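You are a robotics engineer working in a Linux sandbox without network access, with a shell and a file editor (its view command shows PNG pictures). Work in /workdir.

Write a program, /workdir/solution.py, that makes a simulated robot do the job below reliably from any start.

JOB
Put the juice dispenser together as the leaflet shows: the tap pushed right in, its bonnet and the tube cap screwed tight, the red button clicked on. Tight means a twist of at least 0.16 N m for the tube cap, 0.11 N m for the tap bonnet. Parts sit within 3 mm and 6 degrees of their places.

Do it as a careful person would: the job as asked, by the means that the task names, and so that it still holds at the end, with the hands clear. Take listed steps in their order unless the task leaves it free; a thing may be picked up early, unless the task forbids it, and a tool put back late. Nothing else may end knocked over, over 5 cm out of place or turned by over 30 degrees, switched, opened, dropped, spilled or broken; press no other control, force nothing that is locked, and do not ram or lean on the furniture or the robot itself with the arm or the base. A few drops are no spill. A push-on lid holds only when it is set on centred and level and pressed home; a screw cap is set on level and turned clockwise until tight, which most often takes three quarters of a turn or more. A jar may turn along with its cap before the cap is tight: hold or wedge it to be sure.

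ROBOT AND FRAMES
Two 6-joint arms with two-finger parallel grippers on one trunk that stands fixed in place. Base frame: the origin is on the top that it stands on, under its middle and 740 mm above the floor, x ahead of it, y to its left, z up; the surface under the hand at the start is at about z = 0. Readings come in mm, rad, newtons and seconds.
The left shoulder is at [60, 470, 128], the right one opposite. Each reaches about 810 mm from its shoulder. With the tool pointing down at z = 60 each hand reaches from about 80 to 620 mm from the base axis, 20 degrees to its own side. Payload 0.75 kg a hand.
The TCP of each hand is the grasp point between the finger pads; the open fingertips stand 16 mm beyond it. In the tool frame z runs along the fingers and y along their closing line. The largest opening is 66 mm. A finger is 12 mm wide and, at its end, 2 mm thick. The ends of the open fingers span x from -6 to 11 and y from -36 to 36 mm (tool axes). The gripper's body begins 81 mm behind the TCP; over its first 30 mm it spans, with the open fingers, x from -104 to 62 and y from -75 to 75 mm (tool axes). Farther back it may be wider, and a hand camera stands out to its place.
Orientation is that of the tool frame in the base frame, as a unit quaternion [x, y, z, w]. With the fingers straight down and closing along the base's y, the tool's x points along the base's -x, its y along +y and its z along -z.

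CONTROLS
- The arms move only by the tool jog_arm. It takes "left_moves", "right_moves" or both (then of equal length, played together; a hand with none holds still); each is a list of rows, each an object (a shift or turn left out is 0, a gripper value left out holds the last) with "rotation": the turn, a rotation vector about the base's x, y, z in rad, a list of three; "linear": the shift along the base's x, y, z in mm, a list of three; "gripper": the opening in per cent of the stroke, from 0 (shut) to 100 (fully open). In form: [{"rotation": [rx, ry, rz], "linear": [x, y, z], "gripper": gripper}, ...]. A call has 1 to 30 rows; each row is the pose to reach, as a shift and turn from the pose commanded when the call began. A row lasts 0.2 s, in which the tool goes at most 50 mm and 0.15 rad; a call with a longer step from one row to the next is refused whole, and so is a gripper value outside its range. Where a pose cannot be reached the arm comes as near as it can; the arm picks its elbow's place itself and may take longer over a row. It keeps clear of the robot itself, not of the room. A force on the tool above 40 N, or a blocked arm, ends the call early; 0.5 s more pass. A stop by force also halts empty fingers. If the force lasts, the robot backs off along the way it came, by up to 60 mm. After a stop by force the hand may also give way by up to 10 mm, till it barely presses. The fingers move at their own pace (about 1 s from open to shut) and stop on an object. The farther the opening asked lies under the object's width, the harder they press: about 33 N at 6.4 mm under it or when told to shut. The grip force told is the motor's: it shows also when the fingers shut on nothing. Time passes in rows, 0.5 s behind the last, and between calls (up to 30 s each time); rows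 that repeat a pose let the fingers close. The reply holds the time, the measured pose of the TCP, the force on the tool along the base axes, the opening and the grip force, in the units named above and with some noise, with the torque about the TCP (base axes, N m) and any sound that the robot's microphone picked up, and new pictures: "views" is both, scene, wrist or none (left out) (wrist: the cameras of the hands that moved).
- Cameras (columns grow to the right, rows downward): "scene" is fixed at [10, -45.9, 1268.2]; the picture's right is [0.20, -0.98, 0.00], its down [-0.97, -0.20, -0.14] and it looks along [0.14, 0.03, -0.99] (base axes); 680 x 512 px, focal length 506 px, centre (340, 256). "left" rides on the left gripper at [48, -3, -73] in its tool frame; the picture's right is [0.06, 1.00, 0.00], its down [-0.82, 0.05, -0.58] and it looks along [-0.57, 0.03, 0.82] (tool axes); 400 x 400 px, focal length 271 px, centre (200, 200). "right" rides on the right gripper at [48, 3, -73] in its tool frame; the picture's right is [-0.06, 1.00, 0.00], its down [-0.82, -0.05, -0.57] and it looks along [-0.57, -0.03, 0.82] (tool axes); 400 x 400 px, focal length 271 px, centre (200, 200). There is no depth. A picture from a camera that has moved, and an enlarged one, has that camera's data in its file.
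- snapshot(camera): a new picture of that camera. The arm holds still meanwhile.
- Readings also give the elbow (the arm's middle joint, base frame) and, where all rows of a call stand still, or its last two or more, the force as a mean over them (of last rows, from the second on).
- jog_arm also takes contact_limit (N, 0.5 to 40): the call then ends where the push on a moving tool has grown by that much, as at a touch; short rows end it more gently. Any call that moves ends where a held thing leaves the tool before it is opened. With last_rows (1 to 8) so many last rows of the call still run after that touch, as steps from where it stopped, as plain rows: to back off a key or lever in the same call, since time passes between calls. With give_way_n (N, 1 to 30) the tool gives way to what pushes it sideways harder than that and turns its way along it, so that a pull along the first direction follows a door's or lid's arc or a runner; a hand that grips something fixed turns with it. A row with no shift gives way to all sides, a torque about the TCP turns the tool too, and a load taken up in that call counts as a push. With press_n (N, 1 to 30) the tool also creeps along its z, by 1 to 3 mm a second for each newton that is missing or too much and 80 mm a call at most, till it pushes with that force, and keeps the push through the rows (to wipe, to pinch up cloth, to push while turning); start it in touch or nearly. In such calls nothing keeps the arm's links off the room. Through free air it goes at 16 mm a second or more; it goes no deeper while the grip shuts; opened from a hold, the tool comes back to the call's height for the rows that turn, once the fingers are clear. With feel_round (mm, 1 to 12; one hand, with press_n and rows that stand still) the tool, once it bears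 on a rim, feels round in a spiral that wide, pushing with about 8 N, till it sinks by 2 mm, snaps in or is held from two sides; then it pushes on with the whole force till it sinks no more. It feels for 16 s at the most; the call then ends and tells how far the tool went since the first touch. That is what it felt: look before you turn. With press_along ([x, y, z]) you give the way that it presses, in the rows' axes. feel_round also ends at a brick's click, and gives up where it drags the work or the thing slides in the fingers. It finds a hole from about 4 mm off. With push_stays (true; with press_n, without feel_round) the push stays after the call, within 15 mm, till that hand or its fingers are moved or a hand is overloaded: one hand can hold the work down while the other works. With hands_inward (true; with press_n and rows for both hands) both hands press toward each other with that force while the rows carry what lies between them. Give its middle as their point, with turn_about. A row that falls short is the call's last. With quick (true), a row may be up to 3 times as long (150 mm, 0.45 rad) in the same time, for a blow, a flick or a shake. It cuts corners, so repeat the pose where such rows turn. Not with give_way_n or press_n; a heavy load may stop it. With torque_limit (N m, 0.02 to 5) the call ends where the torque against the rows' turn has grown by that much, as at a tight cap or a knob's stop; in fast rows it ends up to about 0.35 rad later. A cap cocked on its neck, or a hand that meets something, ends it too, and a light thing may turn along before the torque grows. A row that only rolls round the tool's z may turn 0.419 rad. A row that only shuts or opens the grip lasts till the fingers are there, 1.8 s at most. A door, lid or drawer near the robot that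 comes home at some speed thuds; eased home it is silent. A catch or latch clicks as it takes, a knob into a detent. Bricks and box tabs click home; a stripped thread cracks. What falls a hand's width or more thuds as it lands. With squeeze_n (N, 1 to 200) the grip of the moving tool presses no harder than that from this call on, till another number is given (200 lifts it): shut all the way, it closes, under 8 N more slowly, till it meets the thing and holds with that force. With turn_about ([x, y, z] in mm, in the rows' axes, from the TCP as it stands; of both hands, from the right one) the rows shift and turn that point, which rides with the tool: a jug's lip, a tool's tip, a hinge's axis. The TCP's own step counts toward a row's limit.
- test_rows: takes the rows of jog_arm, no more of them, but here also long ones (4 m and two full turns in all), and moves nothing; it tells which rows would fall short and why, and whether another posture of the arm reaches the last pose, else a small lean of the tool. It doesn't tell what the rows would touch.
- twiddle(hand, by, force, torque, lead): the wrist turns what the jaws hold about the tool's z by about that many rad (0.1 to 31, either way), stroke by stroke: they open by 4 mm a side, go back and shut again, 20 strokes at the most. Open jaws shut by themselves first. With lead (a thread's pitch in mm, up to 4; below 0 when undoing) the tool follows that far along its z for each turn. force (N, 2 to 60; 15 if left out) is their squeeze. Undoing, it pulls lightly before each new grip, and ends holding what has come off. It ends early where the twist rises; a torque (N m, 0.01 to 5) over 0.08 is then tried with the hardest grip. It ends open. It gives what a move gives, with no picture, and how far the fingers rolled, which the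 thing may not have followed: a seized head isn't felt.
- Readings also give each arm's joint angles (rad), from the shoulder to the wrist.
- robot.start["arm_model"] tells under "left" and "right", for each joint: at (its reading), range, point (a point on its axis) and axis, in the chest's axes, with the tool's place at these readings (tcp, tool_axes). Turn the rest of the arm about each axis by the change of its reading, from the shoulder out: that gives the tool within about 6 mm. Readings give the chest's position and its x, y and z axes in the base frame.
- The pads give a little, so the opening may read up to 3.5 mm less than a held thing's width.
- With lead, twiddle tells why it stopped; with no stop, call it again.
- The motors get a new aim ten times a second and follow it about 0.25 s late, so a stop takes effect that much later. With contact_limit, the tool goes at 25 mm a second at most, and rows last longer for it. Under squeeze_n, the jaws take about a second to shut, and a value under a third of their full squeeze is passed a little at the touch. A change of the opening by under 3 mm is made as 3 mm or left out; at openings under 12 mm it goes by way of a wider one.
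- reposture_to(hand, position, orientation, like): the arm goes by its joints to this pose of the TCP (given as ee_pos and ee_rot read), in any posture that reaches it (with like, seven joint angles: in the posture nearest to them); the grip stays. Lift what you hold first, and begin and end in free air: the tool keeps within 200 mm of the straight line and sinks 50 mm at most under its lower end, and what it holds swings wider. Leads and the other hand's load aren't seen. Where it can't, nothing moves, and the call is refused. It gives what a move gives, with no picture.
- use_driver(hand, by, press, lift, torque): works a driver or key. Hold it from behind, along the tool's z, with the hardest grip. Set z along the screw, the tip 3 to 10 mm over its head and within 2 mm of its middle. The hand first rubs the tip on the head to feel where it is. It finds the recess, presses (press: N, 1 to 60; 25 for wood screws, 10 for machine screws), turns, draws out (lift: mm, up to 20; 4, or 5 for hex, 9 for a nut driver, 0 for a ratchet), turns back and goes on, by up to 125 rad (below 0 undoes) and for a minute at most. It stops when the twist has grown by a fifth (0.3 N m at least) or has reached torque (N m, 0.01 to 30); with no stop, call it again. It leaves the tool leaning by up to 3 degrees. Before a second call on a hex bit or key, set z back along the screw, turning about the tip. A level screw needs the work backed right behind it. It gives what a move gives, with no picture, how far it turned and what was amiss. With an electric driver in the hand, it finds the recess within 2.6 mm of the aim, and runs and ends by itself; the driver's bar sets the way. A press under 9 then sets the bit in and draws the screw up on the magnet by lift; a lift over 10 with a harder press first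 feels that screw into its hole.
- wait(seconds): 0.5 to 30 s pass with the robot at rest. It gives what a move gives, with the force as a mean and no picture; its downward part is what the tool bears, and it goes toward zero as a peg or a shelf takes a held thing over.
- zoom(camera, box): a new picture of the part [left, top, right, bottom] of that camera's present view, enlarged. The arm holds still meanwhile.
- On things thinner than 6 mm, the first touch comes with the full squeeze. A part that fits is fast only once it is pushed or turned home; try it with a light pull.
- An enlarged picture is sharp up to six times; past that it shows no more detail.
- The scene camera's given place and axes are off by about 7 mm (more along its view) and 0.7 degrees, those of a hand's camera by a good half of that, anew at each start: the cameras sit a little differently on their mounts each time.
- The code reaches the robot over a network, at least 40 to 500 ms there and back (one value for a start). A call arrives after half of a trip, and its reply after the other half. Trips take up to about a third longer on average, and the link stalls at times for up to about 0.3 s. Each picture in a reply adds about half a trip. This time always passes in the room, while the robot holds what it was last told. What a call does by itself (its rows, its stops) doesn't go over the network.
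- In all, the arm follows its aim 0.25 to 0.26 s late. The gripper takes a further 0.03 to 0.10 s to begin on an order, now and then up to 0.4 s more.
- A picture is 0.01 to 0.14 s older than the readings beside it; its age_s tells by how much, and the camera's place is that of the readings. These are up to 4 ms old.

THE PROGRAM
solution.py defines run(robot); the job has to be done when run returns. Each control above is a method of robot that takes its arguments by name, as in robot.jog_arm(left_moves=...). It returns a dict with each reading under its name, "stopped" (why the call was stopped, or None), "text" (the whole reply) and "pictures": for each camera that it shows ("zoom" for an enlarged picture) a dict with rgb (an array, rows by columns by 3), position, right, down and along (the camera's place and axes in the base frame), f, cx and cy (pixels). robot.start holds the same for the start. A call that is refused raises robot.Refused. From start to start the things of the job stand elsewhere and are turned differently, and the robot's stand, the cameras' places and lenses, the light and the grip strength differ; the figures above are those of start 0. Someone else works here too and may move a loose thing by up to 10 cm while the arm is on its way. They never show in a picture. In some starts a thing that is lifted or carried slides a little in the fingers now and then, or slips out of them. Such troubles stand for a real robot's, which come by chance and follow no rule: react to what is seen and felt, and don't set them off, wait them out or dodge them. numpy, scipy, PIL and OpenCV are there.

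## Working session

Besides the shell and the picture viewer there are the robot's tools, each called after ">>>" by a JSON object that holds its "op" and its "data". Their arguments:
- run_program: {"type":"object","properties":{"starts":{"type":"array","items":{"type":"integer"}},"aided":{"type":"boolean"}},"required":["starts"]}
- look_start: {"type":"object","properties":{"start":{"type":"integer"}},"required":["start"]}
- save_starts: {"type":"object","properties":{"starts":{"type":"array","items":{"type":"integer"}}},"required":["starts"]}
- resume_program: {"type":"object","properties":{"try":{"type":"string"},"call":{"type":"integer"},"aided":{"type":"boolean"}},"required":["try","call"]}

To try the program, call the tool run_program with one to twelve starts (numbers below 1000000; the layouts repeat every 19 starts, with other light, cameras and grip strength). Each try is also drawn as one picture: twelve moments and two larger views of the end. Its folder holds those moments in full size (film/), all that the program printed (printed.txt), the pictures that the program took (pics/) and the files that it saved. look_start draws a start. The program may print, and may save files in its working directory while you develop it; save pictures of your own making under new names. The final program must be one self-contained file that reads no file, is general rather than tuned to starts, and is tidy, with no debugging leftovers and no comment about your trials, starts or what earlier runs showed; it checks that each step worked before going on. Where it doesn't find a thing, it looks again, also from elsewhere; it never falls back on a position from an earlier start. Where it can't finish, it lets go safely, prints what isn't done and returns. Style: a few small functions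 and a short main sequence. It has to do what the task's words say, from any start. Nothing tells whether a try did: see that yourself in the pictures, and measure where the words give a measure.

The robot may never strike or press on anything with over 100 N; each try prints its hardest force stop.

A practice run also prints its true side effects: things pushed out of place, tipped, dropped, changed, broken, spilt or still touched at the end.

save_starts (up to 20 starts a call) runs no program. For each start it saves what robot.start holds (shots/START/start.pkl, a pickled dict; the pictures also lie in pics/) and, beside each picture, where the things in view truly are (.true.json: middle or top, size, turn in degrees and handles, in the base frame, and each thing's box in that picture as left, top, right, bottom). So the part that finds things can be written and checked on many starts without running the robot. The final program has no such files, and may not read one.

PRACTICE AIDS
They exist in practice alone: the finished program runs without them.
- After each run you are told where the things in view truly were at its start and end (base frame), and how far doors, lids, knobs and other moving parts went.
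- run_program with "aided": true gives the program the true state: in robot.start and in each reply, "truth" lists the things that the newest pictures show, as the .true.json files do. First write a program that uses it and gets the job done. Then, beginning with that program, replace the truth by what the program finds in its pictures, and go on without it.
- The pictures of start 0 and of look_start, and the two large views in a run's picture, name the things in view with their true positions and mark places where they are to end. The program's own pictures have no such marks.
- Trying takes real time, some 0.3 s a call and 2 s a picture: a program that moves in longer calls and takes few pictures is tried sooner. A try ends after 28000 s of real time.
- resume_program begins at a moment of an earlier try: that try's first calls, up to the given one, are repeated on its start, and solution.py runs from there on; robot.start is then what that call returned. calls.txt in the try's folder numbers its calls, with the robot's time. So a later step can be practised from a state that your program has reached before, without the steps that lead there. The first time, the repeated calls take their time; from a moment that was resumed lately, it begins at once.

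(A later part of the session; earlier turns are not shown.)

```bash
cd /workdir; wc -l src/*.py; ls runs | tail -30; cat src/g_steps.py
```

```text
   259 src/a_geometry.py
   124 src/b_parts.py
   330 src/c_vision.py
   396 src/d_robot.py
   195 src/e_looking.py
   176 src/f_handling.py
   518 src/g_steps.py
    86 src/h_main.py
  2084 total
086_start115
086_start117
087_start201
087_start202
087_start211
087_start214
088_start202
089_start202
090_start202
091_start202
092_start202
093_start201
094_start201
095_start201
096_start201
097_start201
098_start201
099_start201
100_start220
100_start221
100_start222
100_start223
100_start224
100_start225
100_start226
100_start227
100_start228
100_start229
100_start231
100_start232


# ---------------------------------------------------------------- fitting the parts

# Where a part ends in its parent, and how much it can shift there. The heights are counted from that place along the
# way out: where the hand looks, where the part meets the opening, how far it slides in freely, and where it is let go.
# Then the push that it gets, and the things that guide it there.
Seat = namedtuple('Seat', 'parent place play looks mouth free rest force marks')
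TANK_PLAY = adjoint(shift(y=TAP_OUT)) @ spread(1.5, 0.5, 0.003, 0.05) @ adjoint(shift(y=TAP_OUT)).T
SNUG = spread(1, 1, 0.015, 0.01)
SEATS = {
    'pan': Seat('stand', shift(0, -122.1, 6), SNUG, (36, 18), 6, 1, 0, 0, ['stand']),
    'grid': Seat('pan', shift(z=4), SNUG, (43, 25), 13, 2, 0, 0, ['stand']),
    'block': Seat('stand', shift(z=112), SNUG, (53, 35), 23, 0, 0, 3, ['stand']),
    'tank': Seat('stand', shift(z=135), spread(1.2, 0.3, 0.002, 0.04), (36,), 12, 0, 0, 3, ['stand']),
    'tap': Seat('tank', shift(0, -TAP_OUT, SPIGOT_HEIGHT), TANK_PLAY + SNUG, (50, 33), 21, 10, 0, 4, ['stand', 'tank']),
    'plunger': Seat('tap', shift(z=-6.3), spread(1, 0.7, 0.04, 0.01), (55, 42), 29.3, 0, 0, 2, ['tap']),
    'bonnet': Seat('tap', shift(z=11), SNUG, (58, 42), 20, 12.4, 6, 5, ['tap', 'plunger']),
    'button': Seat('tap', shift(z=32), SNUG, (37, 21), 12, 4, 0, 32, ['tap', 'plunger']),
    'tube': Seat('tank', shift(z=4), spread(1, 1.5, 0.02, 0.01), (132, 60, 28), 17, 0, 0, 3, ['stand', 'tank']),
    'cap': Seat('tube', shift(z=108), SNUG, (40, 24), 12, 6, 6, 4, ['tube']),
    'lid': Seat('tank', shift(z=112), SNUG, (45, 25), 8, 0, 0, 8, ['stand', 'tank']),
}
LEVEL = {'tank': 0.03, 'pan': 0.06, 'lid': 0.04}
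ON_TAP = ('plunger', 'bonnet', 'button')
DITHER = [0.9 * np.sqrt(k) * np.array([np.cos(2.4 * k), np.sin(2.4 * k)]) for k in range(9)]


def seat_of(cell, thing):
    """The pose in which the part belongs, and the way out of it."""
    seat = SEATS[thing.name]
    pose = cell.things[seat.parent].pose
    if thing.name != 'tap':
        return pose @ seat.place, pose[:3, Z]
    if thing.base:
        # A fitted tap shows better than the clear tank how that is turned.
        x, y, _ = apply(inv(pose), thing.pose[:3, 3])
        pose = pose @ turn(Z, np.arctan2(x, -y))
    return pose @ seat.place, -pose[:3, Y]


def nearest_turn(thing, pose):
    return min(pose @ thing.handle.turns, key=lambda turned: apart(turned, thing.pose)[1])


def expect_seated(cell, thing, doubt=0):
    pose = nearest_turn(thing, seat_of(cell, thing)[0])
    if thing.name == 'tank':
        pose = pose @ turn(Z, heading(inv(pose) @ thing.pose) / 2)
    cell.expect(thing, pose, SEATS[thing.name].play + spread(doubt, doubt, 0, 0))


def misfit(cell, thing, height):
    """How far a part is beside its seat and above the given height, and by what angles it is tilted and askew."""
    pose, out = seat_of(cell, thing)
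    offset, tilt = thing.pose[:3, 3] - pose[:3, 3], np.arccos(min(thing.pose[:3, Z] @ pose[:3, Z], 1))
    askew = tilt if thing.round else apart(thing.pose, nearest_turn(thing, pose))[1]
    return norm(np.cross(offset, out)), offset @ out - height, tilt, askew


def look_at_seat(cell, arm, thing, afresh):
    """Measures the things that guide a part, which may have shifted, and the part if it is held."""
    seat = SEATS[thing.name]
    view = cell.hand_view(arm, seat_of(cell, thing)[0][:3, 3] + 25 * UP, 2 if thing.name in ON_TAP else 1)
    if arm.held:
        check_hold(cell, view, arm)
    seen = []
    for mark in (cell.things[name] for name in seat.marks):
        if afresh and mark.name in SEATS:
            expect_seated(cell, mark, 1)
        seen.append(cell.sight(view, mark))
    return view if seen[0] or seen[-1] else None


def clear_look(cell, arm, tool):
    """The tool pose beside the given one from which the camera sees most of what is around the held part's seat."""
    (seat, out), target, lens = seat_of(cell, arm.held), cell.things[SEATS[arm.held.name].parent], arm.lens
    ways = np.outer(np.cos(circle(8)), seat[:3, X]) + np.outer(np.sin(circle(8)), np.cross(out, seat[:3, X]))
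    steps = np.concatenate([0 * ways[:1]] + [r * ways for r in (12, 24, 36, 52)])
    poses = np.array([shift(*step) @ tool for step in steps])
    cost, shown = effort(cell, arm, poses, [], arm.gap, load=arm.load), []
    for pose in poses:
        into = inv(pose @ cell.survey.mount(lens.stance))
        lens.blockers = [(other.model, into @ (pose @ arm.grip if other is arm.held else other.pose))
                         for other in cell.known(but=[target]) if other is arm.held or other.base]
        points = apply(target.pose, lens.project(target.model, into @ target.pose)[0])
        shown.append(np.sum(1 / (1 + (norm(points - seat[:3, 3], axis=1) / 50) ** 4)))
    return poses[np.argmin(0.2 * cost + norm(steps, axis=1) / 150 - np.array(shown) / max(*shown, 1))]


def tool_over(cell, arm, spin, height, aside=(0, 0)):
    """The tool pose that holds the part at this height over its seat; a part for the stem is kept in line with it."""
    thing = arm.held
    pose, out = seat_of(cell, thing)
    if 'plunger' in SEATS[thing.name].marks:
        stem = apply(inv(pose) @ cell.things['plunger'].pose, 50 * UP)
        pose = pose @ shift(*stem[:2] * np.clip((height - 8) / 6, thing.name == 'button', 1))
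    tool = shift(*height * out) @ pose @ spin @ inv(arm.grip)
    across = tool[:3, Y] - out * (tool[:3, Y] @ out)
    return shift(*aside[0] * np.cross(across, out) + aside[1] * across) @ tool


def enter(cell, arm, spin, aside):
    """Feels the held part into its opening, and pushes it home or centres it there; tells whether it went."""
    seat = SEATS[arm.held.name]
    out = seat_of(cell, arm.held)[1]
    arm.glide(tool_over(cell, arm, spin, seat.looks[-1]))
    arm.glide(tool_over(cell, arm, spin, seat.mouth + 8, aside), 5)
    arm.settle(tool_over(cell, arm, spin, seat.mouth + 3, aside), 0.45 + np.abs(out))
    drag = max(arm.force @ out, 2)
    for height in max(seat.mouth - 7.5, seat.free), seat.free:
        goal = tool_over(cell, arm, spin, height, aside)
        arm.slide(goal, -out)
        arm.push(goal, -out, drag + 4, -2.5, PLAY)
        if -arm.error(goal)[:3] @ out > 3.5:
            return False
    goal = tool_over(cell, arm, spin, seat.rest, aside)
    if seat.force:
        arm.push(goal, -out, min(seat.force + max(arm.force @ out, 0), 35), 6)
    else:
        arm.settle(tool_over(cell, arm, spin, 1), (0.7, 0.7, 1))
    return -arm.error(goal)[:3] @ out < 3 and (cell.snapped or arm.held.name != 'button')


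def measure(cell, arm, thing, covariance, doubt=0):
    """Measures a part and the things that guide it from several sides; tells whether it showed."""
    marks, pose = [cell.things[name] for name in SEATS[thing.name].marks if name != 'plunger'], thing.pose
    for mark in marks:
        if mark.name in SEATS:
            expect_seated(cell, mark, doubt)
        elif thing.name == 'tap':
            cell.expect(mark, mark.pose, on_table(mark.pose, 4, 0.03))
    cell.expect(thing, pose, covariance)
    return inspect(cell, arm, marks + [thing])


def line_up(cell, arm, spin, heights):
    """Measures how the held part stands to its seat from these heights; tells whether both showed."""
    thing, seen = arm.held, False
    if thing.name in WATCHED:
        arm.glide(tool_over(cell, arm, spin, heights[-1]), 8)
        seen = measure(cell, arm.other, thing, spread(4, 4, 0.03, 0.04), 3)
        if seen:
            arm.grip = inv(arm.pose) @ thing.pose
        return seen
    for k, height in enumerate(heights):
        arm.glide(tool_over(cell, arm, spin, height), 8)
        arm.glide(clear_look(cell, arm, tool_over(cell, arm, spin, height)))
        seen |= bool(look_at_seat(cell, arm, thing, k == 0))
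    return seen


def check_swing(cell, arm, grasp, spin):
    """Makes sure that a part which has swung in the fingers can still be brought to its seat."""
    thing, tool = arm.held, tool_over(cell, arm, spin, 0)
    if apart(inv(grasp), arm.grip)[1] > 0.2:
        if np.isinf(effort(cell, arm, tool[None], approach(cell, thing)[1], opening(thing, 4), [thing])[0]):
            raise Trouble(f'the {thing.name} has swung too far in the fingers')


def insert(cell, arm, grasp, spin):
    """Brings the held part to its seat by sight, trying a little to each side if it does not go in."""
    thing = arm.held
    seat = SEATS[thing.name]
    check_swing(cell, arm, grasp, spin)
    cell.travel(arm, tool_over(cell, arm, spin, seat.looks[0]))
    arm.way_out = seat_of(cell, thing)[1]
    if thing.name == 'tap':
        check_hold(cell, cell.hand_view(arm), arm)
    for attempt, aside in enumerate(DITHER):
        if not line_up(cell, arm, spin, seat.looks[-1:] if attempt else seat.looks):
            raise Trouble(f'the {thing.name} does not show at its place')
        check_swing(cell, arm, grasp, spin)
        if enter(cell, arm, spin, aside):
            return
        arm.relax()
    arm.glide(tool_over(cell, arm, spin, seat.looks[0]), 8)
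    raise Trouble(f'the {thing.name} does not go in')


def is_seated(cell, arm, thing, height):
    """Looks whether the part sits at this height over its seat."""
    seat = SEATS[thing.name]
    seen, thing.base = measure(cell, arm, thing, seat.play + spread(1.5, 1.7, 0.025, 0.02)), cell.things[seat.parent]
    seated = seen and (np.abs(misfit(cell, thing, height)) < (7, 2.5, LEVEL.get(thing.name, 0.1), 0.1)).all()
    if not (seen if thing.name == 'tap' else seated):
        thing.base = None
    return seated


def brace(cell, arm, busy):
    """Holds the tank down at the back of its rim, with shut fingers, clear of the other arm's postures."""
    slants = np.radians(np.arange(-50, 51, 10))
    poses = cell.things['tank'].pose @ np.array(
        [turn(Z, side) @ shift(0, 63.5, 120) @ turn(Z, slant) @ turn(X, PI / 2 + 0.36) @ turn(Z, roll) @ shift(x, 0, 8)
         for side in np.radians([45, -45, 55, -55]) for roll, x in ((PI / 2, 11.3), (-PI / 2, -15.7)) for slant in slants])
    cost = effort(cell, arm, shift(z=14) @ poses, [25 * UP], 0) + 0.5 * np.tile(np.abs(slants), 8)
    ok = np.isfinite(cost)
    room = np.min([arm.room_beside(joints_for(arm.side, poses[ok]), q) for q in busy], axis=0, initial=np.inf)
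    cost[ok] += np.where(room > 0, 0.05 * np.maximum(40 - room, 0), np.inf)
    if np.isinf(cost.min()):
        raise Trouble(f'the {arm.name} arm cannot hold the tank down')
    pose = poses[cost.argmin()]
    cell.travel(arm, shift(z=35) @ pose, 0)
    arm.glide(shift(z=14) @ pose)
    arm.settle(shift(z=12) @ pose, (2, 2, 2))
    arm.glide(shift(z=6) @ pose, 3)
    arm.push(pose, -UP, max(arm.force[Z], 0) + 18, 12)


def withdraw(cell, arm):
    """Lifts the hand off whatever it touches and parks the arm."""
    if np.abs(arm.joints - REST).max() > 0.1:
        arm.relax()
        clear = shift(*30 * arm.way_out) @ arm.pose
        if cell.clearance(arm, arm.joints, load=arm.load) < 8 and slack(joints_for(arm.side, clear)) > -0.1:
            arm.glide(clear)
        cell.travel(arm, REST)


def approach(cell, thing):
    """The pose in which a part belongs, and the offsets from it that it comes by."""
    (goal, out), looks = seat_of(cell, thing), SEATS[thing.name].looks
    return goal, np.outer([looks[-1], looks[0]], out)


def fit(cell, thing):
    """Fetches a part, sets it in its place and checks it."""
    seat = SEATS[thing.name]
    if misfit(cell, thing, 0)[0] < 12 and is_seated(cell, nearest_arm(cell, thing), thing, seat.rest):
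        return
    _, arm, grasp, spin = fetch(cell, thing, *approach(cell, thing), [cell.right] if thing.name in ON_TAP else cell.arms)
    if thing.name in ON_TAP:
        tools = [tool_over(cell, arm, spin, height) for height in (0, *seat.looks)]
        brace(cell, arm.other, joints_for(arm.side, np.array(tools)))
    insert(cell, arm, grasp, spin)
    if thing.name == 'tap':
        arm.way_out = -arm.pose[:3, Z]
    release(cell, arm, 31, tool_over(cell, arm, spin, 0) if thing.name == 'tap' else None)
    withdraw(cell, arm.other)
    if not is_seated(cell, arm, thing, seat.rest):
        raise Trouble(f'the {thing.name} does not sit in its place')


# ---------------------------------------------------------------- bringing the stand within reach

# Where the left hand reaches tap and tube from straight above, with the stand's front toward the robot or away from it.
WORKPLACES = shift(252, 61) @ turn(Z, -PI / 2), shift(195, 60) @ turn(Z, PI / 2)
RING_PINCHES = np.concatenate([turn(Z, side) @ shift(y=69) @ half @ from_above(143, TILTS[:7])
                               for side in np.radians(np.arange(-150, 151, 15)) for half in turns(2)])
# The point of the stand about which its friction on the table acts, and how far that friction is spread.
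FOOT_CENTRE, FOOT_RADIUS = np.array([0, -30, 0]), 90


def workplace(cell):
    return min(WORKPLACES, key=lambda pose: apart(pose, cell.things['stand'].pose)[1])


def clear_the_way(cell, stand):
    """Moves loose parts out of the path along which the stand is to be drawn."""
    path = [(stand.model[:1], pose) for pose in between(stand.pose, workplace(cell), 30, 0.1)]
    for thing in cell.known():
        if thing.handle and not thing.base:
            points = apply(thing.pose, SURFACE[thing.name]) * (1, 1, 0)
            if min(distance(model, pose, points).min() for model, pose in path) < 25:
                move_aside(cell, thing, path)


def drag(cell, arm, stand, goal):
    """Draws the stand by its ring toward the goal, pinching where it will turn as it should."""
    pinches = stand.pose @ RING_PINCHES
    moves = (goal @ RING_PINCHES - pinches)[:, :3, 3] * (1, 1, 0)
    levers = (pinches[:, :3, 3] - apply(stand.pose, FOOT_CENTRE)) * (1, 1, 0)
    yaws = np.cross(levers, moves)[:, Z] / (FOOT_RADIUS ** 2 + (levers ** 2).sum(1))
    cost = 10 * np.abs(yaws - to_vector(goal @ inv(stand.pose))[5]) + np.arccos(-pinches[:, Z, Z].clip(-1, 1))
    cost += effort(cell, arm, pinches, [40 * UP], 26, [stand])
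    cost += effort(cell, arm, goal @ RING_PINCHES, [40 * UP], 26, [stand])
    if np.isinf(cost.min()):
        raise Trouble('the stand is out of reach')
    pinch, move, yaw = RING_PINCHES[cost.argmin()], moves[cost.argmin()], yaws[cost.argmin()]
    cell.travel(arm, shift(z=40) @ stand.pose @ pinch, 26)
    spot(cell, arm, stand)
    arm.glide(shift(z=5) @ stand.pose @ pinch)
    arm.settle(stand.pose @ pinch, (1.5, 1.5, 1))
    start = arm.pose
    arm.set_gap(0)
    for share in np.linspace(0, 1, int(norm(move) / 20) + 2)[1:]:
        arm.push(nudged(start, share * np.r_[move, 0, 0, yaw]), move / norm(move), 33, 0)
    arm.relax()
    drawn = arm.pose @ inv(start) @ stand.pose
    cell.put(stand, shift(*drawn[:2, 3], stand.pose[Z, 3]) @ turn(Z, heading(drawn)))
    arm.set_gap(26)
    arm.glide(shift(z=45) @ arm.pose)
    next(views_of(cell, arm, apply(stand.pose, np.array([0, -30, 80])), (260, 340), 1), None)
    spot(cell, arm, stand, 0.2)


def bring_near(cell, stand):
    """Draws the stand, a short way at a time, to where the screw caps can be turned."""
    clear_the_way(cell, stand)
    for _ in range(25):
        goal = workplace(cell)
        length, angle = apart(stand.pose, goal)
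        if length < 10 and angle < 0.15:
            return withdraw(cell, cell.left)
        drag(cell, cell.left, stand, between(stand.pose, goal, 80, 0.4)[0])
    raise Trouble('the stand does not come within reach')


def fit_in_stand(cell, thing):
    """Fits a part where the stand is, if an arm can; else draws the stand near and takes the tank out of the way."""
    stand, tank = cell.things['stand'], cell.things['tank']
    if misfit(cell, thing, 0)[0] > 30 and best_carry(cell, thing, thing.pose, *approach(cell, thing)).cost > 5:
        bring_near(cell, stand)
        goal, offsets = approach(cell, thing)
        if apart(tank.pose, goal)[0] < 230 and np.isinf(best_carry(cell, thing, thing.pose, goal, offsets).cost):
            move_aside(cell, tank, [([Tube(130, 0, 10)], goal)])
    fit(cell, thing)


# ---------------------------------------------------------------- screwing

def free_rolls(cell, arm, foot, gap):
    """The longest run of postures, in clockwise order, in which the upright hand can be around a cap with its foot there."""
    tank = cell.things['tank']
    out = (foot - tank.pose[:3, 3]) * (1, 1, 0)
    # The tank has play in the stand and goes along with its tap.
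    tank.pose = shift(*out * (1 - TAP_OUT / max(norm(out), TAP_OUT))) @ tank.pose
    q = np.tile(joints_for(arm.side, shift(*foot) @ from_above(9, [0], 0)[0]), (113, 1))
    q[:, 5] = -arm.side * np.linspace(-2.8, 2.8, len(q))
    near = [other for other in cell.known() if norm(other.pose[:2, 3] - foot[:2]) < 10 and other is not tank]
    free = (slack(q) > -0.1) & (cell.clearance(arm, q, gap, near) > 3.5)
    runs = np.split(np.arange(len(q)), np.flatnonzero(np.diff(free)) + 1)
    run = max(runs, key=lambda run: free[run].sum() - 0.02 * abs(run.mean() - len(q) / 2))
    if free[run].sum() < 8:
        raise Trouble('there is no room to turn the hand')
    return q[run]


def straddle(cell, arm, thing):
    """Brings the open, upright fingers around a fitted part; returns the postures through which they can turn it."""
    rolls = free_rolls(cell, arm, thing.pose[:3, 3], opening(thing, 9))
    for offset in (0, 18 * arm.side, 36), (0, 0, 22):
        cell.travel(arm, shift(*offset) @ chain(arm.side, rolls[len(rolls) // 2])[-1], opening(thing, 12))
        view = look_at_seat(cell, arm, thing, True) or cell.hand_view(arm)
        cell.expect(thing, thing.pose, spread(2, 2, 0.02, 0.01))
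        if not cell.sight(view, thing):
            raise Trouble(f'the {thing.name} does not show')
        rolls = free_rolls(cell, arm, thing.pose[:3, 3], opening(thing, 9))
    tool = chain(arm.side, rolls[len(rolls) // 2])[-1]
    arm.settle(shift(z=20) @ tool, (1, 1, 3))
    arm.glide(shift(z=3) @ tool, 5)
    return rolls


def regrip(cell, arm, thing, tool):
    """Opens the fingers around the thing, takes them to the tool pose and shuts them."""
    arm.relax()
    arm.set_gap(opening(thing, 9))
    arm.follow([joints_for(arm.side, tool)])
    arm.settle(tool, (0.8, 0.8, 1))
    arm.set_gap(0)
    if abs(arm.gap + 1.5 - thing.handle.width) > 4:
        raise Trouble(f'the fingers miss the {thing.name}')


def leave(cell, arm, thing, dip):
    """Lets go of a screwed part, with a dip that frees a finger caught in its flutes, and checks that it is right down."""
    tool = arm.pose
    arm.relax()
    arm.set_gap(opening(thing, 12))
    arm.glide(shift(z=-dip) @ tool, 6)
    arm.glide(shift(z=25) @ tool, 8)
    expect_seated(cell, thing)
    if not is_seated(cell, arm, thing, 0):
        raise Trouble(f'the {thing.name} is not right down')


def tighten(arm, tool, span, torque, force=None):
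    """Turns the gripped part clockwise from the tool pose by up to the span; tells whether it took the torque."""
    turned, twists = 0.0, [0, 0]
    while turned < span - 0.02:
        step = min(0.07 if twists[-1] > 0.08 or force else 0.22, span - turned)
        arm.bear(tool @ turn(Z, turned), tool @ turn(Z, turned + step), force)
        turned += step
        twists.append(arm.twist())
        if np.mean(twists[-3:]) > torque or twists[-1] > torque + 0.08:
            return True
    return False


def screw_bonnet(cell, bonnet):
    arm = cell.left
    rolls = straddle(cell, arm, bonnet)
    tool, span = chain(arm.side, rolls[0])[-1], abs(rolls[-1, 5] - rolls[0, 5])
    left = max(misfit(cell, bonnet, 0)[1], 0)
    for turned in np.arange(0, 10 * PI, span):
        regrip(cell, arm, bonnet, shift(z=-min(turned / PI, left)) @ tool)
        if tighten(arm, shift(z=-min(turned / PI, left)) @ tool, span, 0.175):
            return leave(cell, arm, bonnet, 2)
    raise Trouble('the bonnet does not come tight')


def wedge(cell, arm, cap, tool):
    """Leans the tube till its foot jams in the socket and turns the cap on; tells whether it came tight."""
    foot = cell.things['tube'].pose[:3, 3]
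    inward = SHOULDER[arm.side] - foot
    pivot = shift(*foot) @ turn(Z, np.arctan2(inward[Y], inward[X])) @ shift(x=20)
    leans = pivot @ turn(Y, np.radians([0, 0, 0, 0, 3, 6, 8, 10, 11, 12, 13])) @ inv(pivot) @ tool
    regrip(cell, arm, cap, tool)
    for last, pose in zip(leans, leans[1:]):
        arm.bear(last, pose, 12)
    tight = tighten(arm, leans[-1], 1.1, 0.235, 12)
    arm.relax()
    leans = leans[:2:-1] @ turn(Z, to_vector(inv(leans[-1]) @ arm.pose)[5])
    for last, pose in zip(leans, leans[1:]):
        arm.bear(last, pose, 8)
    return tight


def right_tube(cell, tube):
    """Looks whether the fitted tube has tipped against the tank's rim, and stands it up again if so."""
    arm, cap, foot = cell.left, cell.things['cap'], seat_of(cell, tube)[0]
    top = cap if norm(cap.pose[:2, 3] - foot[:2, 3]) < 50 else tube
    uprights = foot @ turns(24) @ (SEATS['cap'].place if top is cap else np.eye(4))
    leans = foot @ turns(24) @ shift(x=17) @ turn(Y, 0.35 if top is cap else 0.39) @ shift(x=-20) @ inv(foot) @ uprights[0]
    for view in views_of(cell, arm, apply(foot, 120 * UP), (190, 230), 1):
        guesses = [cell.survey.preview(view.stance, pose) for pose in (*leans, uprights[0])]
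        k = np.argmax([cell.match(view, top, guess, doubt + spread(3, 2, 0.03, 0.01)).score for guess, doubt in guesses])
        if k < len(leans):
            tube.pose, top.pose, top.handle = leans[k] @ inv(uprights[0]) @ foot, leans[k], HANDLES[top.name]
            grasps = np.concatenate([half @ top.handle.grasps for half in turns(2)])
            cost = sum(effort(cell, arm, pose @ grasps, LIFT, opening(top, 10), [tube, top]) + (pose @ grasps)[:, Z, Z]
                       for pose in (leans[k], uprights[k]))
            seize(cell, arm, top, grasps[cost.argmin()])
            arm.glide(shift(z=2) @ uprights[k] @ inv(arm.grip), 5)
            arm.push(uprights[k] @ inv(arm.grip), -UP, 8, 6)
            release(cell, arm, 31)
            tube.pose, top.pose, tube.base = foot, uprights[0], cell.things['tank']


def screw_cap(cell, cap):
    """Runs the cap down while pressing the tube against its socket, and then tightens it with the tube wedged."""
    arm = cell.left
    rolls = straddle(cell, arm, cap)
    left, span = max(misfit(cell, cap, 0)[1], 0), abs(rolls[-1, 5] - rolls[0, 5])
    for turned in np.arange(0, 4.6 * PI, span):
        tool = shift(z=-min(1.5 * turned / PI, left)) @ chain(arm.side, rolls[0])[-1]
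        regrip(cell, arm, cap, tool)
        poses = tool @ turn(Z, np.r_[0, 0, np.arange(0, span, 0.4)])
        for last, pose in zip(poses, poses[1:]):
            arm.bear(last, pose, 13)
            if arm.twist() > 0.2:
                break
    tool = shift(z=-left) @ chain(arm.side, rolls[np.abs(rolls[:, 5] - 0.4 * arm.side).argmin()])[-1]
    if not any(wedge(cell, arm, cap, tool) for _ in range(10)):
        raise Trouble('the cap does not come tight')
    leave(cell, arm, cap, 10)


# ---------------------------------------------------------------- the tap

def push_home(cell, tap):
    """Takes the fitted tap from above, pushes it right in and swings the tank to the middle of its notch."""
    arm, stand = cell.left, cell.things['stand']

    def tool():
        rolls = free_rolls(cell, arm, apply(tap.pose, 11 * UP), 46)
        return chain(arm.side, rolls[len(rolls) // 2])[-1]

    cell.travel(arm, shift(z=50) @ tool(), 46)
    cell.sight(cell.hand_view(arm, tap.pose[:3, 3], 2), tap)
    arm.settle(shift(z=40) @ tool(), (1.5, 1.5, 6))
    arm.glide(shift(z=4) @ tool(), 6)
    arm.settle(tool(), (1, 1, 1.5))
    arm.set_gap(0)
    out = seat_of(cell, tap)[1]
    arm.push(arm.pose, -out, max(arm.force @ out, 3) + 8, 20)
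    arm.relax()
    cell.put(tap, seat_of(cell, tap)[0])
    aside = apply(inv(stand.pose), tap.pose[:3, 3])[X]
    start, goal = arm.pose, shift(*-aside * stand.pose[:3, X]) @ tool()
    goal[:3, :3] = (start @ turn(Z, aside / TAP_OUT))[:3, :3]
    arm.settle(goal, (1, 1, 3))
    arm.relax()
    arm.set_gap(46)
    arm.glide(shift(z=45) @ arm.pose)
    cell.put(tap.base, stand.pose @ SEATS['tank'].place)
    cell.put(tap, tap.base.pose @ SEATS['tap'].place)


def fit_tap(cell, tap):
    """Fits the tap; one that already sticks in its spigot only needs pushing home."""
    if not tap.base:
        return fit(cell, tap)
    square_up(cell, tap)


def square_up(cell, tap):
    """Works the tap till it is seen to be right in and in the middle of the stand's front."""
    for _ in range(3):
        seated = is_seated(cell, cell.left, tap, 0)
        if not tap.base:
            raise Trouble('the tap does not show in its spigot')
        aside = apply(inv(cell.things['stand'].pose), tap.pose[:3, 3])[X]
        if seated and abs(aside) < 2.2 and misfit(cell, tap, 0)[1] < 1.8:
            return
        push_home(cell, tap)
    raise Trouble('the tap does not stay right in and straight')


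def check_tap(cell, tap):
    """Squares up the finished tap, which the screwing may have drawn out or swung aside."""
    tap.model = WHOLE_TAP
    for name in ON_TAP:
        cell.things[name].pose = cell.things[name].base = None
    cell.put(tap, cell.things['stand'].pose @ SEATS['tank'].place @ SEATS['tap'].place)
    square_up(cell, tap)
```

```bash
cd /workdir; cat src/h_main.py src/f_handling.py src/e_looking.py
```

```text
# ---------------------------------------------------------------- the job

def free_hands(cell):
    """Lays down what the hands still hold and parks the arms."""
    for arm in sorted(cell.arms, key=lambda arm: not arm.held):
        arm.relax()
        if not arm.grips:
            arm.held = None
            arm.set_gap(arm.gap + 12)
        withdraw(cell, arm)
    for arm in cell.arms:
        if arm.held:
            lay_by(cell, arm)


def recover(cell):
    """Frees the hands after a mishap and finds out where the stand and the thing last handled have got to."""
    free_hands(cell)
    stand, thing = cell.things['stand'], cell.focus
    cell.expect(stand, stand.pose, on_table(stand.pose, 10, 0.2))
    views = views_of(cell, nearest_arm(cell, stand), apply(stand.pose, np.array([0, -30, 80])), (300, 400), 2)
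    if not sum(cell.sight(view, stand) for view in views):
        find(cell, stand)
    park(cell)
    if cell.things['tube'].base and thing.name != 'lid':
        right_tube(cell, cell.things['tube'])
        park(cell)
    if thing is not stand:
        cell.expect(thing, thing.pose, spread(4, 3, 0.06, 0.08))
        if not inspect(cell, nearest_arm(cell, thing), [thing]):
            find(cell, thing)


def persist(cell, action, thing):
    """Does a step and parks the arms, starting over when it goes wrong."""
    cell.focus = thing
    for attempt in range(5):
        try:
            if attempt:
                recover(cell)
                park(cell)
            action(cell, thing)
            return park(cell)
        except Trouble as trouble:
            print(f'{thing.name}: {trouble}')
    raise Trouble(f'too much goes wrong with the {thing.name}')


def park(cell):
    for arm in cell.arms:
        withdraw(cell, arm)


STEPS = [('fit the drip pan', fit_in_stand, 'pan'), ('fit the drip grid', fit_in_stand, 'grid'),
         ('fit the cooling block', fit_in_stand, 'block'), ('bring the stand within reach', bring_near, 'stand'),
         ('fit the tank', fit, 'tank'), ('push the tap in', fit_tap, 'tap'), ('fit the plunger', fit, 'plunger'),
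         ('set the bonnet on', fit, 'bonnet'), ('screw the bonnet tight', screw_bonnet, 'bonnet'),
         ('click the button on', fit, 'button'), ('fit the ice tube', fit, 'tube'),
         ('set the cap on', fit, 'cap'), ('screw the cap tight', screw_cap, 'cap'),
         ('square the tap up', check_tap, 'tap'), ('put the lid on', fit, 'lid')]


def let_go(cell):
    """Frees the hands; what cannot be laid on a free spot is lowered onto whatever is below it."""
    with suppress(Trouble):
        free_hands(cell)
    for arm in cell.arms:
        with suppress(Trouble):
            if arm.held:
                arm.push(shift(z=-arm.pose[Z, 3]) @ arm.pose, -UP, 14, 0)
                release(cell, arm, 50)


def run(robot):
    cell, to_do = Cell(robot), list(STEPS)
    try:
        look_around(cell)
        while to_do:
            _, action, name = to_do[0]
            persist(cell, action, cell.things[name])
            to_do.pop(0)
    except Trouble as trouble:
        let_go(cell)
        print(f'Stopped: {trouble}. Not done:', ', '.join(step[0] for step in to_do))


# ---------------------------------------------------------------- picking up and putting down

LIFT = np.array([30 * UP, 60 * UP])
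# A way to carry a thing: its effort, the arm, the tool's pose on the thing, and the thing's turn at the goal.
Plan = namedtuple('Plan', 'cost arm grasp spin')


def opening(thing, extra):
    return min(FULL_GAP, max(thing.handle.width + extra, 16))


def open_side(thing, pose):
    """The side that the fingers come from: above, or through the mouth of the tank, however that lies."""
    return pose[:3, Z] if thing.name == 'tank' else UP


def effort(cell, arm, poses, offsets, gap, but=(), load=None):
    """How awkward it is to be at each pose and at these offsets from it; infinite where it cannot be."""
    q = joints_for(arm.side, np.stack([poses] + [shift(*offset) @ poses for offset in offsets], 1))
    free = slack(q).min(1)
    free[np.abs(q - q[:, :1]).max((1, 2)) > 1] = -1
    cost, ok = np.full(len(poses), np.inf), free > 0
    if ok.any():
        room = cell.clearance(arm, q[ok], gap, but, load, 5).min(1)
        cost[ok] = (np.where(room > 0, np.interp(room, (0, 6, 15), (4, 0.7, 0)), np.inf)
                    + 4 * np.maximum(0.35 - free[ok], 0) + 0.1 * np.abs(q[ok, 0, 5]))
    return cost + sum(3 * (norm(q[:, 0] - posture, axis=1) < 0.5) for posture in arm.balked)


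def best_turn(cell, arm, thing, pose, grasps, offsets, gap):
    """For each grasp the least effort with the thing at this pose, and the turn of the thing that gives it."""
    spins = thing.handle.turns
    cost = effort(cell, arm, ((pose @ spins)[None] @ grasps[:, None]).reshape(-1, 4, 4), offsets, gap, [thing])
    cost = cost.reshape(len(grasps), -1)
    return cost.min(1), spins[cost.argmin(1)]


def plan_carry(cell, arm, thing, start, goal, offsets):
    """How the arm best takes the thing from one pose to another."""
    grasps, extra = thing.handle.grasps, 22
    if apart(start, goal)[0] < 20:
        start, extra = shift(*(goal - start)[:3, 3]) @ start, 2
    take, firsts = best_turn(cell, arm, thing, start, grasps, np.outer((30, 60), open_side(thing, start)), opening(thing, extra))
    bring, lasts = best_turn(cell, arm, thing, goal, grasps, offsets, opening(thing, 4))
    lean, slant = (np.arccos((-(start @ firsts @ grasps)[:, Z, :3] @ way).clip(-1, 1)) for way in (UP, FREE_SIGHT))
    cost = take + bring + 2 * lean + slant + 0.01 * np.abs(grasps[:, X, 3])
    k = cost.argmin()
    return Plan(cost[k], arm, firsts[k] @ grasps[k], lasts[k] @ inv(firsts[k]))


def best_carry(cell, thing, start, goal, offsets, arms=None):
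    return min((plan_carry(cell, arm, thing, start, goal, offsets) for arm in arms or cell.arms), key=lambda plan: plan.cost)


def spot(cell, arm, thing, yaw=0.12):
    """Measures a resting thing from where the hand is, allowing for its having shifted and turned."""
    cell.focus = thing
    cell.expect(thing, thing.pose, on_table(thing.pose, 50 * yaw, yaw))
    if not cell.sight(cell.hand_view(arm), thing):
        raise Trouble(f'the {thing.name} is not where it was')


def check_hold(cell, view, arm):
    if not (arm.grips and cell.sight_held(view, arm)):
        raise Trouble(f'the {arm.held.name} is not properly in the hand')


def seize(cell, arm, thing, grasp):
    """Closes in on the thing by sight and grips it."""
    cramped = cell.clearance(arm, joints_for(arm.side, thing.pose @ grasp), opening(thing, 22), [thing]) < 0
    way = open_side(thing, thing.pose)
    cell.travel(arm, shift(*60 * way) @ thing.pose @ grasp, opening(thing, 10 if cramped else 22))
    for height in 25, 0:
        spot(cell, arm, thing)
        arm.glide(shift(*(height + 5) * way) @ thing.pose @ grasp)
        arm.settle(shift(*height * way) @ thing.pose @ grasp, (1.5, 1.5, 6) if height else (0.8, 0.8, 1.2))
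    if apart(arm.pose, thing.pose @ grasp)[0] > 4:
        arm.balked.append(arm.joints)
        raise Trouble(f'the {arm.name} hand does not get down to the {thing.name}')
    grip = inv(arm.pose) @ thing.pose
    arm.set_gap(0)
    arm.held, arm.grip, thing.base, thing.lifted = thing, grip, None, True


def pick(cell, arm, thing, grasp):
    seize(cell, arm, thing, grasp)
    arm.glide(shift(z=40) @ arm.pose)
    check_hold(cell, cell.hand_view(arm), arm)


def release(cell, arm, height, centred=None):
    """Opens the fingers a little and draws them off, first returning to a pose in which they are centred if one is given."""
    thing = arm.held
    arm.relax()
    arm.held = None
    arm.set_gap(opening(thing, 10))
    cell.expect(thing, thing.pose, spread(2, 1.5, 0.02, 0.03))
    if centred is not None:
        arm.settle(centred, (2, 2, 1))
    arm.glide(shift(*height * arm.way_out) @ arm.pose, 8)


def put_down(cell, arm, pose):
    """Sets the held thing on the table."""
    thing = arm.held
    cell.travel(arm, shift(z=35) @ pose @ inv(arm.grip))
    cell.sight_held(cell.hand_view(arm), arm)
    tool = pose @ inv(arm.grip)
    arm.glide(shift(z=8) @ tool, 6)
    arm.slide(shift(z=1) @ tool, -UP)
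    arm.push(tool, -UP, arm.force[Z] + 4, 5)
    release(cell, arm, 50)
    cell.put(thing, pose)
    spot(cell, arm, thing)
    cell.travel(arm, REST)


def free_poses(cell, thing, remoteness, keep_off=()):
    """Poses in which the thing could rest on the table, at spots that are well clear and not remote."""
    spots = table_grid([(80, -400), (500, 401)], 20).reshape(-1, 3)
    obstacles = [(other.model, other.pose) for other in cell.known(but=[thing])] + list(keep_off)
    obstacles += [(ARM_BASE, shift(*shoulder)) for shoulder in SHOULDER.values()]
    room = np.min([distance(model, pose, spots + 5 * UP) for model, pose in obstacles], axis=0) - EXTENT[thing.name]
    cost = np.where(room > 35, remoteness(spots) - np.minimum(room, 90), np.inf)
    lying = LOOKS[thing.name][0]
    likeness = lying[:, Z, :3] @ (thing.pose[Z, :3] + 2 * UP)
    lying = lying[(likeness > likeness.max() - 0.01) & (lying[:, Z, 3] < 20)]
    for _ in range(6):
        if np.isfinite(cost.min()):
            spot = spots[cost.argmin()]
            cost[norm(spots - spot, axis=1) < 45] = np.inf
            yield from shift(*spot) @ lying[::max(1, len(lying) // 9)]


def move(cell, thing, choices):
    """Takes a thing to the best of several places on the table, each given after the effort that it will cause later."""
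    for thing.handle in [HANDLES[thing.name]] + SPARE_HANDLES.get(thing.name, []):
        least, best = np.inf, None
        for later, pose in sorted(choices, key=lambda choice: choice[0]):
            if later + 1 < least:
                plan = best_carry(cell, thing, thing.pose, pose, LIFT)
                if plan.cost + later < least:
                    least, best, goal = plan.cost + later, plan, pose @ plan.spin
        if best:
            pick(cell, best.arm, thing, best.grasp)
            return put_down(cell, best.arm, goal)
    raise Trouble(f'no arm can move the {thing.name} as needed')


def move_aside(cell, thing, keep_off):
    """Takes a loose thing to a free spot nearby that is clear of the given bodies."""
    poses = free_poses(cell, thing, lambda spots: norm(spots - thing.pose[:3, 3], axis=1), keep_off)
    move(cell, thing, [(apart(pose, thing.pose)[0] / 150, pose) for pose in poses])


def lay_by(cell, arm):
    """Sets the held thing on a free spot in front of the arm."""
    thing, handy = arm.held, np.array([260, 240 * arm.side, 0])
    poses = np.array([pose @ spin for pose in free_poses(cell, thing, lambda spots: norm(spots - handy, axis=1))
                      for spin in thing.handle.turns])
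    put_down(cell, arm, poses[effort(cell, arm, poses @ inv(arm.grip), LIFT, opening(thing, 10), [thing]).argmin()])


def fetch(cell, thing, goal, offsets, arms):
    """Picks the thing up with the arm that brings it to the goal best, after laying it within that arm's reach."""
    for _ in range(3):
        thing.handle = HANDLES[thing.name]
        plan = best_carry(cell, thing, thing.pose, goal, offsets, arms)
        if np.isfinite(plan.cost):
            pick(cell, plan.arm, thing, plan.grasp)
            return plan
        poses = free_poses(cell, thing, lambda spots: np.hypot(spots[:, X] - 140, np.abs(spots[:, Y]) + 300))
        move(cell, thing, [(best_carry(cell, thing, pose, goal, offsets, arms).cost, pose) for pose in poses])
    raise Trouble(f'no arm can bring the {thing.name} to its place')


# ---------------------------------------------------------------- finding things

REST = np.array([0, -0.2, 0.9, 0, 1.9, 0])
# Postures from which a hand overlooks its half of the table.
STATIONS = np.array([(waist, -0.45, 1.49, 0, 2.08, 0) for waist in (0.15, 0.8, 1.45)]
                    + [(waist, 0.21, 0.98, 0, 1.95, 0) for waist in (1.15, 0.75, 0.35)])
SPOTS = table_grid([(150, -300), (500, 301)], 300).reshape(-1, 3)
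HAND_CAMERA = np.array([48, 0, -73.0])
# The parts that their own hand sees badly, with the point on them that the other hand looks at.
WATCHED = {'tank': 70 * UP, 'tap': np.array([0, 53, 7])}
FREE_SIGHT = np.array([-np.sin(0.36), 0, np.cos(0.36)])


def station_views(cell):
    views = []
    for arm in cell.arms:
        for q in STATIONS:
            if cell.clearance(arm, q, FULL_GAP) > 25:
                cell.travel(arm, q, FULL_GAP)
                views.append(cell.hand_view(arm))
        cell.travel(arm, REST)
    return views


def viewpoints(cell, arm, point, distances, count, room):
    """Free postures, as unlike each other as may be, in which the hand's camera sees the point ahead of the fingers."""
    spin, lean, roll = cell.random.uniform((-PI, 0, -PI), (PI, 1.2, PI), (4000, 3)).T
    poses = turn(Z, spin) @ turn(Y, lean) @ turn(Z, roll) @ turn(Y, PI)
    sight = HAND_CAMERA + cell.random.uniform(*distances, (len(poses), 1)) * FREE_SIGHT
    poses[:, :3, 3] = point - np.einsum('nij,nj->ni', poses[:, :3, :3], sight)
    q, eyes = joints_for(arm.side, poses), (poses @ shift(*HAND_CAMERA))[:, :3, 3]
    ok = (poses[:, Z, :3] @ FREE_SIGHT < (-0.55 if arm.other.held else -0.7)) & (slack(q) > 0.05) & (np.abs(q[:, 3]) < 1.3)
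    for thing in cell.known(but=[cell.things['clutter']]):
        if distance(thing.model, thing.pose, point) > 8:
            ok &= ~hidden(thing.model, apply(inv(thing.pose), point), apply(inv(thing.pose), eyes))
    for centre, radius in zip(*arm.other.spheres(arm.other.joints, arm.other.gap)):
        share = np.clip((eyes - point) @ (centre - point) / norm(eyes - point, axis=1) ** 2, 0, 1)
        ok &= norm(point + share[:, None] * (eyes - point) - centre, axis=1) > radius + 30 * share
    if ok.any():
        ok[ok] = cell.clearance(arm, q[ok], FULL_GAP) > room
    q, traits = q[ok], np.c_[q * (2, 2, 2, 1.5, 1.5, 0.6), eyes * 4 / distances[0]][ok]
    chosen = list(norm(q - arm.joints, axis=1).argsort()[:1])
    while 0 < len(chosen) < min(count, len(q)):
        chosen.append(norm(traits[:, None] - traits[chosen], axis=2).min(1).argmax())
    return list(q[chosen])


def views_of(cell, arm, point, distances, count, room=25, zoom=1):
    """Takes pictures of a point from several sides, one after the other."""
    postures = viewpoints(cell, arm, point, distances, count, room)
    while postures:
        cell.travel(arm, postures.pop(int(norm(np.array(postures) - arm.joints, axis=1).argmin())), FULL_GAP)
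        yield cell.hand_view(arm, point, zoom)


def views_around(cell, points, count):
    """Pictures of each of these points, taken by the arm on its side."""
    views = []
    for point in points:
        arm = cell.left if point[Y] > 0 else cell.right
        views += views_of(cell, arm, point, (300, 400), count)
        cell.travel(arm, REST)
    return views


def inspect(cell, arm, things):
    """Measures things from three sides around the last of them; tells whether that one showed."""
    small, seen = EXTENT[things[-1].name] < 60, 0
    points = apply(things[-1].pose, SURFACE[things[-1].name])
    top = np.r_[points.mean(0)[:2], points[:, Z].max() + 1]
    if things[-1] is arm.other.held:
        top = apply(things[-1].pose, WATCHED[things[-1].name])
    for view in views_of(cell, arm, top, (190, 310 if arm.other.held else 250), 3, zoom=2 if small and np.ptp(points[:, Z]) < 60 else 1):
        seen += [cell.sight(view, thing) for thing in things][-1]
    for thing in things:
        cell.put(thing, cell.survey.places[thing.place])
    return seen >= 2


def nearest_arm(cell, thing):
    return min(cell.arms, key=lambda arm: norm(thing.pose[:3, 3] - SHOULDER[arm.side]))


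def overlaps(cell, thing, pose):
    """Whether a thing at this pose would stand inside another one."""
    points = apply(pose, SURFACE[thing.name])
    return any(np.mean(distance(other.model, other.pose, points) < 1) > 0.15
               for other in cell.known(but=[thing, cell.things['clutter']]) if not other.base)


def support(cell, views, thing, pose):
    """How strongly the views agree that the thing is at this pose, and the sightings that speak for it."""
    merits, sightings = [], []
    for view in views:
        if cell.in_view(view, thing, pose) > 0.5:
            guess, doubt = cell.survey.preview(view.stance, pose)
            fit = cell.match(view, thing, guess, doubt + on_table(pose, 2, 0.05))
            merits.append(min(fit.score / CLARITY.get(thing.name, 1), 1) * (0.3 + tint(view, thing.name, fit.pose)))
            if merits[-1] > 0.3:
                sightings.append((view.stance, fit))
    weights = 0.7 ** np.arange(len(merits))
    return np.dot(sorted(merits, reverse=True), weights) / (0.4 + weights.sum()), sightings


def search(cell, views, things, least=0.3):
    """Looks for things anywhere on the table; returns those that it does not find."""
    hints = {thing: [] for thing in things}
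    views = [view for view in views if len(table_in(view, cell.survey.camera(view.stance)[0])) > 10]
    for view in views:
        overhead = Overhead(view, cell.survey.camera(view.stance)[0])
        for thing in things:
            hints[thing] += overhead.candidates(thing.name, thing.lifted)
    for thing in things:
        thing.pose, poses = None, []
        for _, pose in sorted(hints[thing], key=lambda hint: -hint[0]):
            if len(poses) < 6 and not overlaps(cell, thing, pose) and all(np.dot(apart(pose, p), (1, 40)) > 14 for p in poses):
                poses.append(pose)
        poses += [pose @ move for pose in poses[:2] for move in LOOKALIKES.get(thing.name, [])]
        merit, sightings, pose = max(((*support(cell, views, thing, pose), pose) for pose in poses),
                                     key=lambda found: found[0], default=(0, [], None))
        if merit > least:
            cell.expect(thing, pose, on_table(pose, 30, 0.2))
            cell.survey.sightings += [(stance, thing.place, fit) for stance, fit in sightings]
            cell.survey.solve()
            thing.pose = cell.survey.places[thing.place]
    return [thing for thing in things if thing.pose is None]


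def expect_in_holder(cell, plunger):
    plunger.base = cell.things['holder']
    cell.expect(plunger, plunger.base.pose @ shift(35, -21, 10), spread(3, 0.5, 0.02, 0.01))


def mask_backdrop(cell, view):
    """Masks the stand and the leaflet, whose many edges could pass for those of the clear tank."""
    into = inv(cell.survey.camera(view.stance)[0])
    for thing in cell.known():
        if thing.name in ('stand', 'leaflet'):
            view.cover(np.vstack([apply(into @ thing.pose @ s.place, s.edges(UP, 30)[0]) for s in thing.model if s.solid]))


def find(cell, thing):
    """Looks for a thing that is not where it was, first around there and then all over the table."""
    if thing.name == 'plunger':
        find(cell, cell.things['holder'])
        expect_in_holder(cell, thing)
        if inspect(cell, nearest_arm(cell, thing), [thing]):
            return
    thing.base, views, before, middle = None, [], thing.pose, SURFACE[thing.name].mean(0) * UP
    nearby = [] if before is None else [before[:3, 3] * (1, 1, 0) + middle]
    for points, count, least in (nearby, 4, 0.6), (None, 0, 0.5), (SPOTS + middle, 2, 0.3):
        views += views_around(cell, points, count) if count else station_views(cell)
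        for view in views if thing.name == 'tank' else []:
            mask_backdrop(cell, view)
        if views and not search(cell, views, [thing], least):
            thing.pose, pose = before, thing.pose
            return cell.put(thing, pose)
        thing.pose = before
    raise Trouble(f'the {thing.name} is nowhere to be seen')


def calibrate(cell, arm):
    """Measures the stand from very different postures; tells whether it stayed in its place."""
    stand = cell.things['stand']
    views = views_of(cell, arm, apply(stand.pose, np.array([0, -20, 100])), (260, 380), 6, 39)
    seen = [cell.sight(view, stand) for view in views]
    cell.travel(arm, REST)
    return sum(seen) >= 4 and any(seen[-2:])


def look_around(cell):
    """Finds the stand and the parts, and calibrates both arms."""
    things = cell.things
    for arm in cell.arms:
        arm.follow([np.r_[arm.joints[0], REST[1:]], REST], gap=FULL_GAP)
    views = station_views(cell)
    for name in 'stand', 'leaflet':
        search(cell, views, [things[name]])
    for _ in range(3):
        if things['stand'].pose is not None and all(calibrate(cell, arm) for arm in cell.arms):
            break
        find(cell, things['stand'])
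    else:
        raise Trouble('the stand does not show clearly')
    missing = search(cell, views, [things[name] for name in list(LOOKS)[2:-1]])
    for point in SPOTS:
        if missing:
            views += views_around(cell, [point], 2)
            missing = search(cell, views, missing)
    if missing:
        raise Trouble('not found: ' + ', '.join(thing.name for thing in missing))
    things['clutter'].pose = None
    expect_in_holder(cell, things['plunger'])
```

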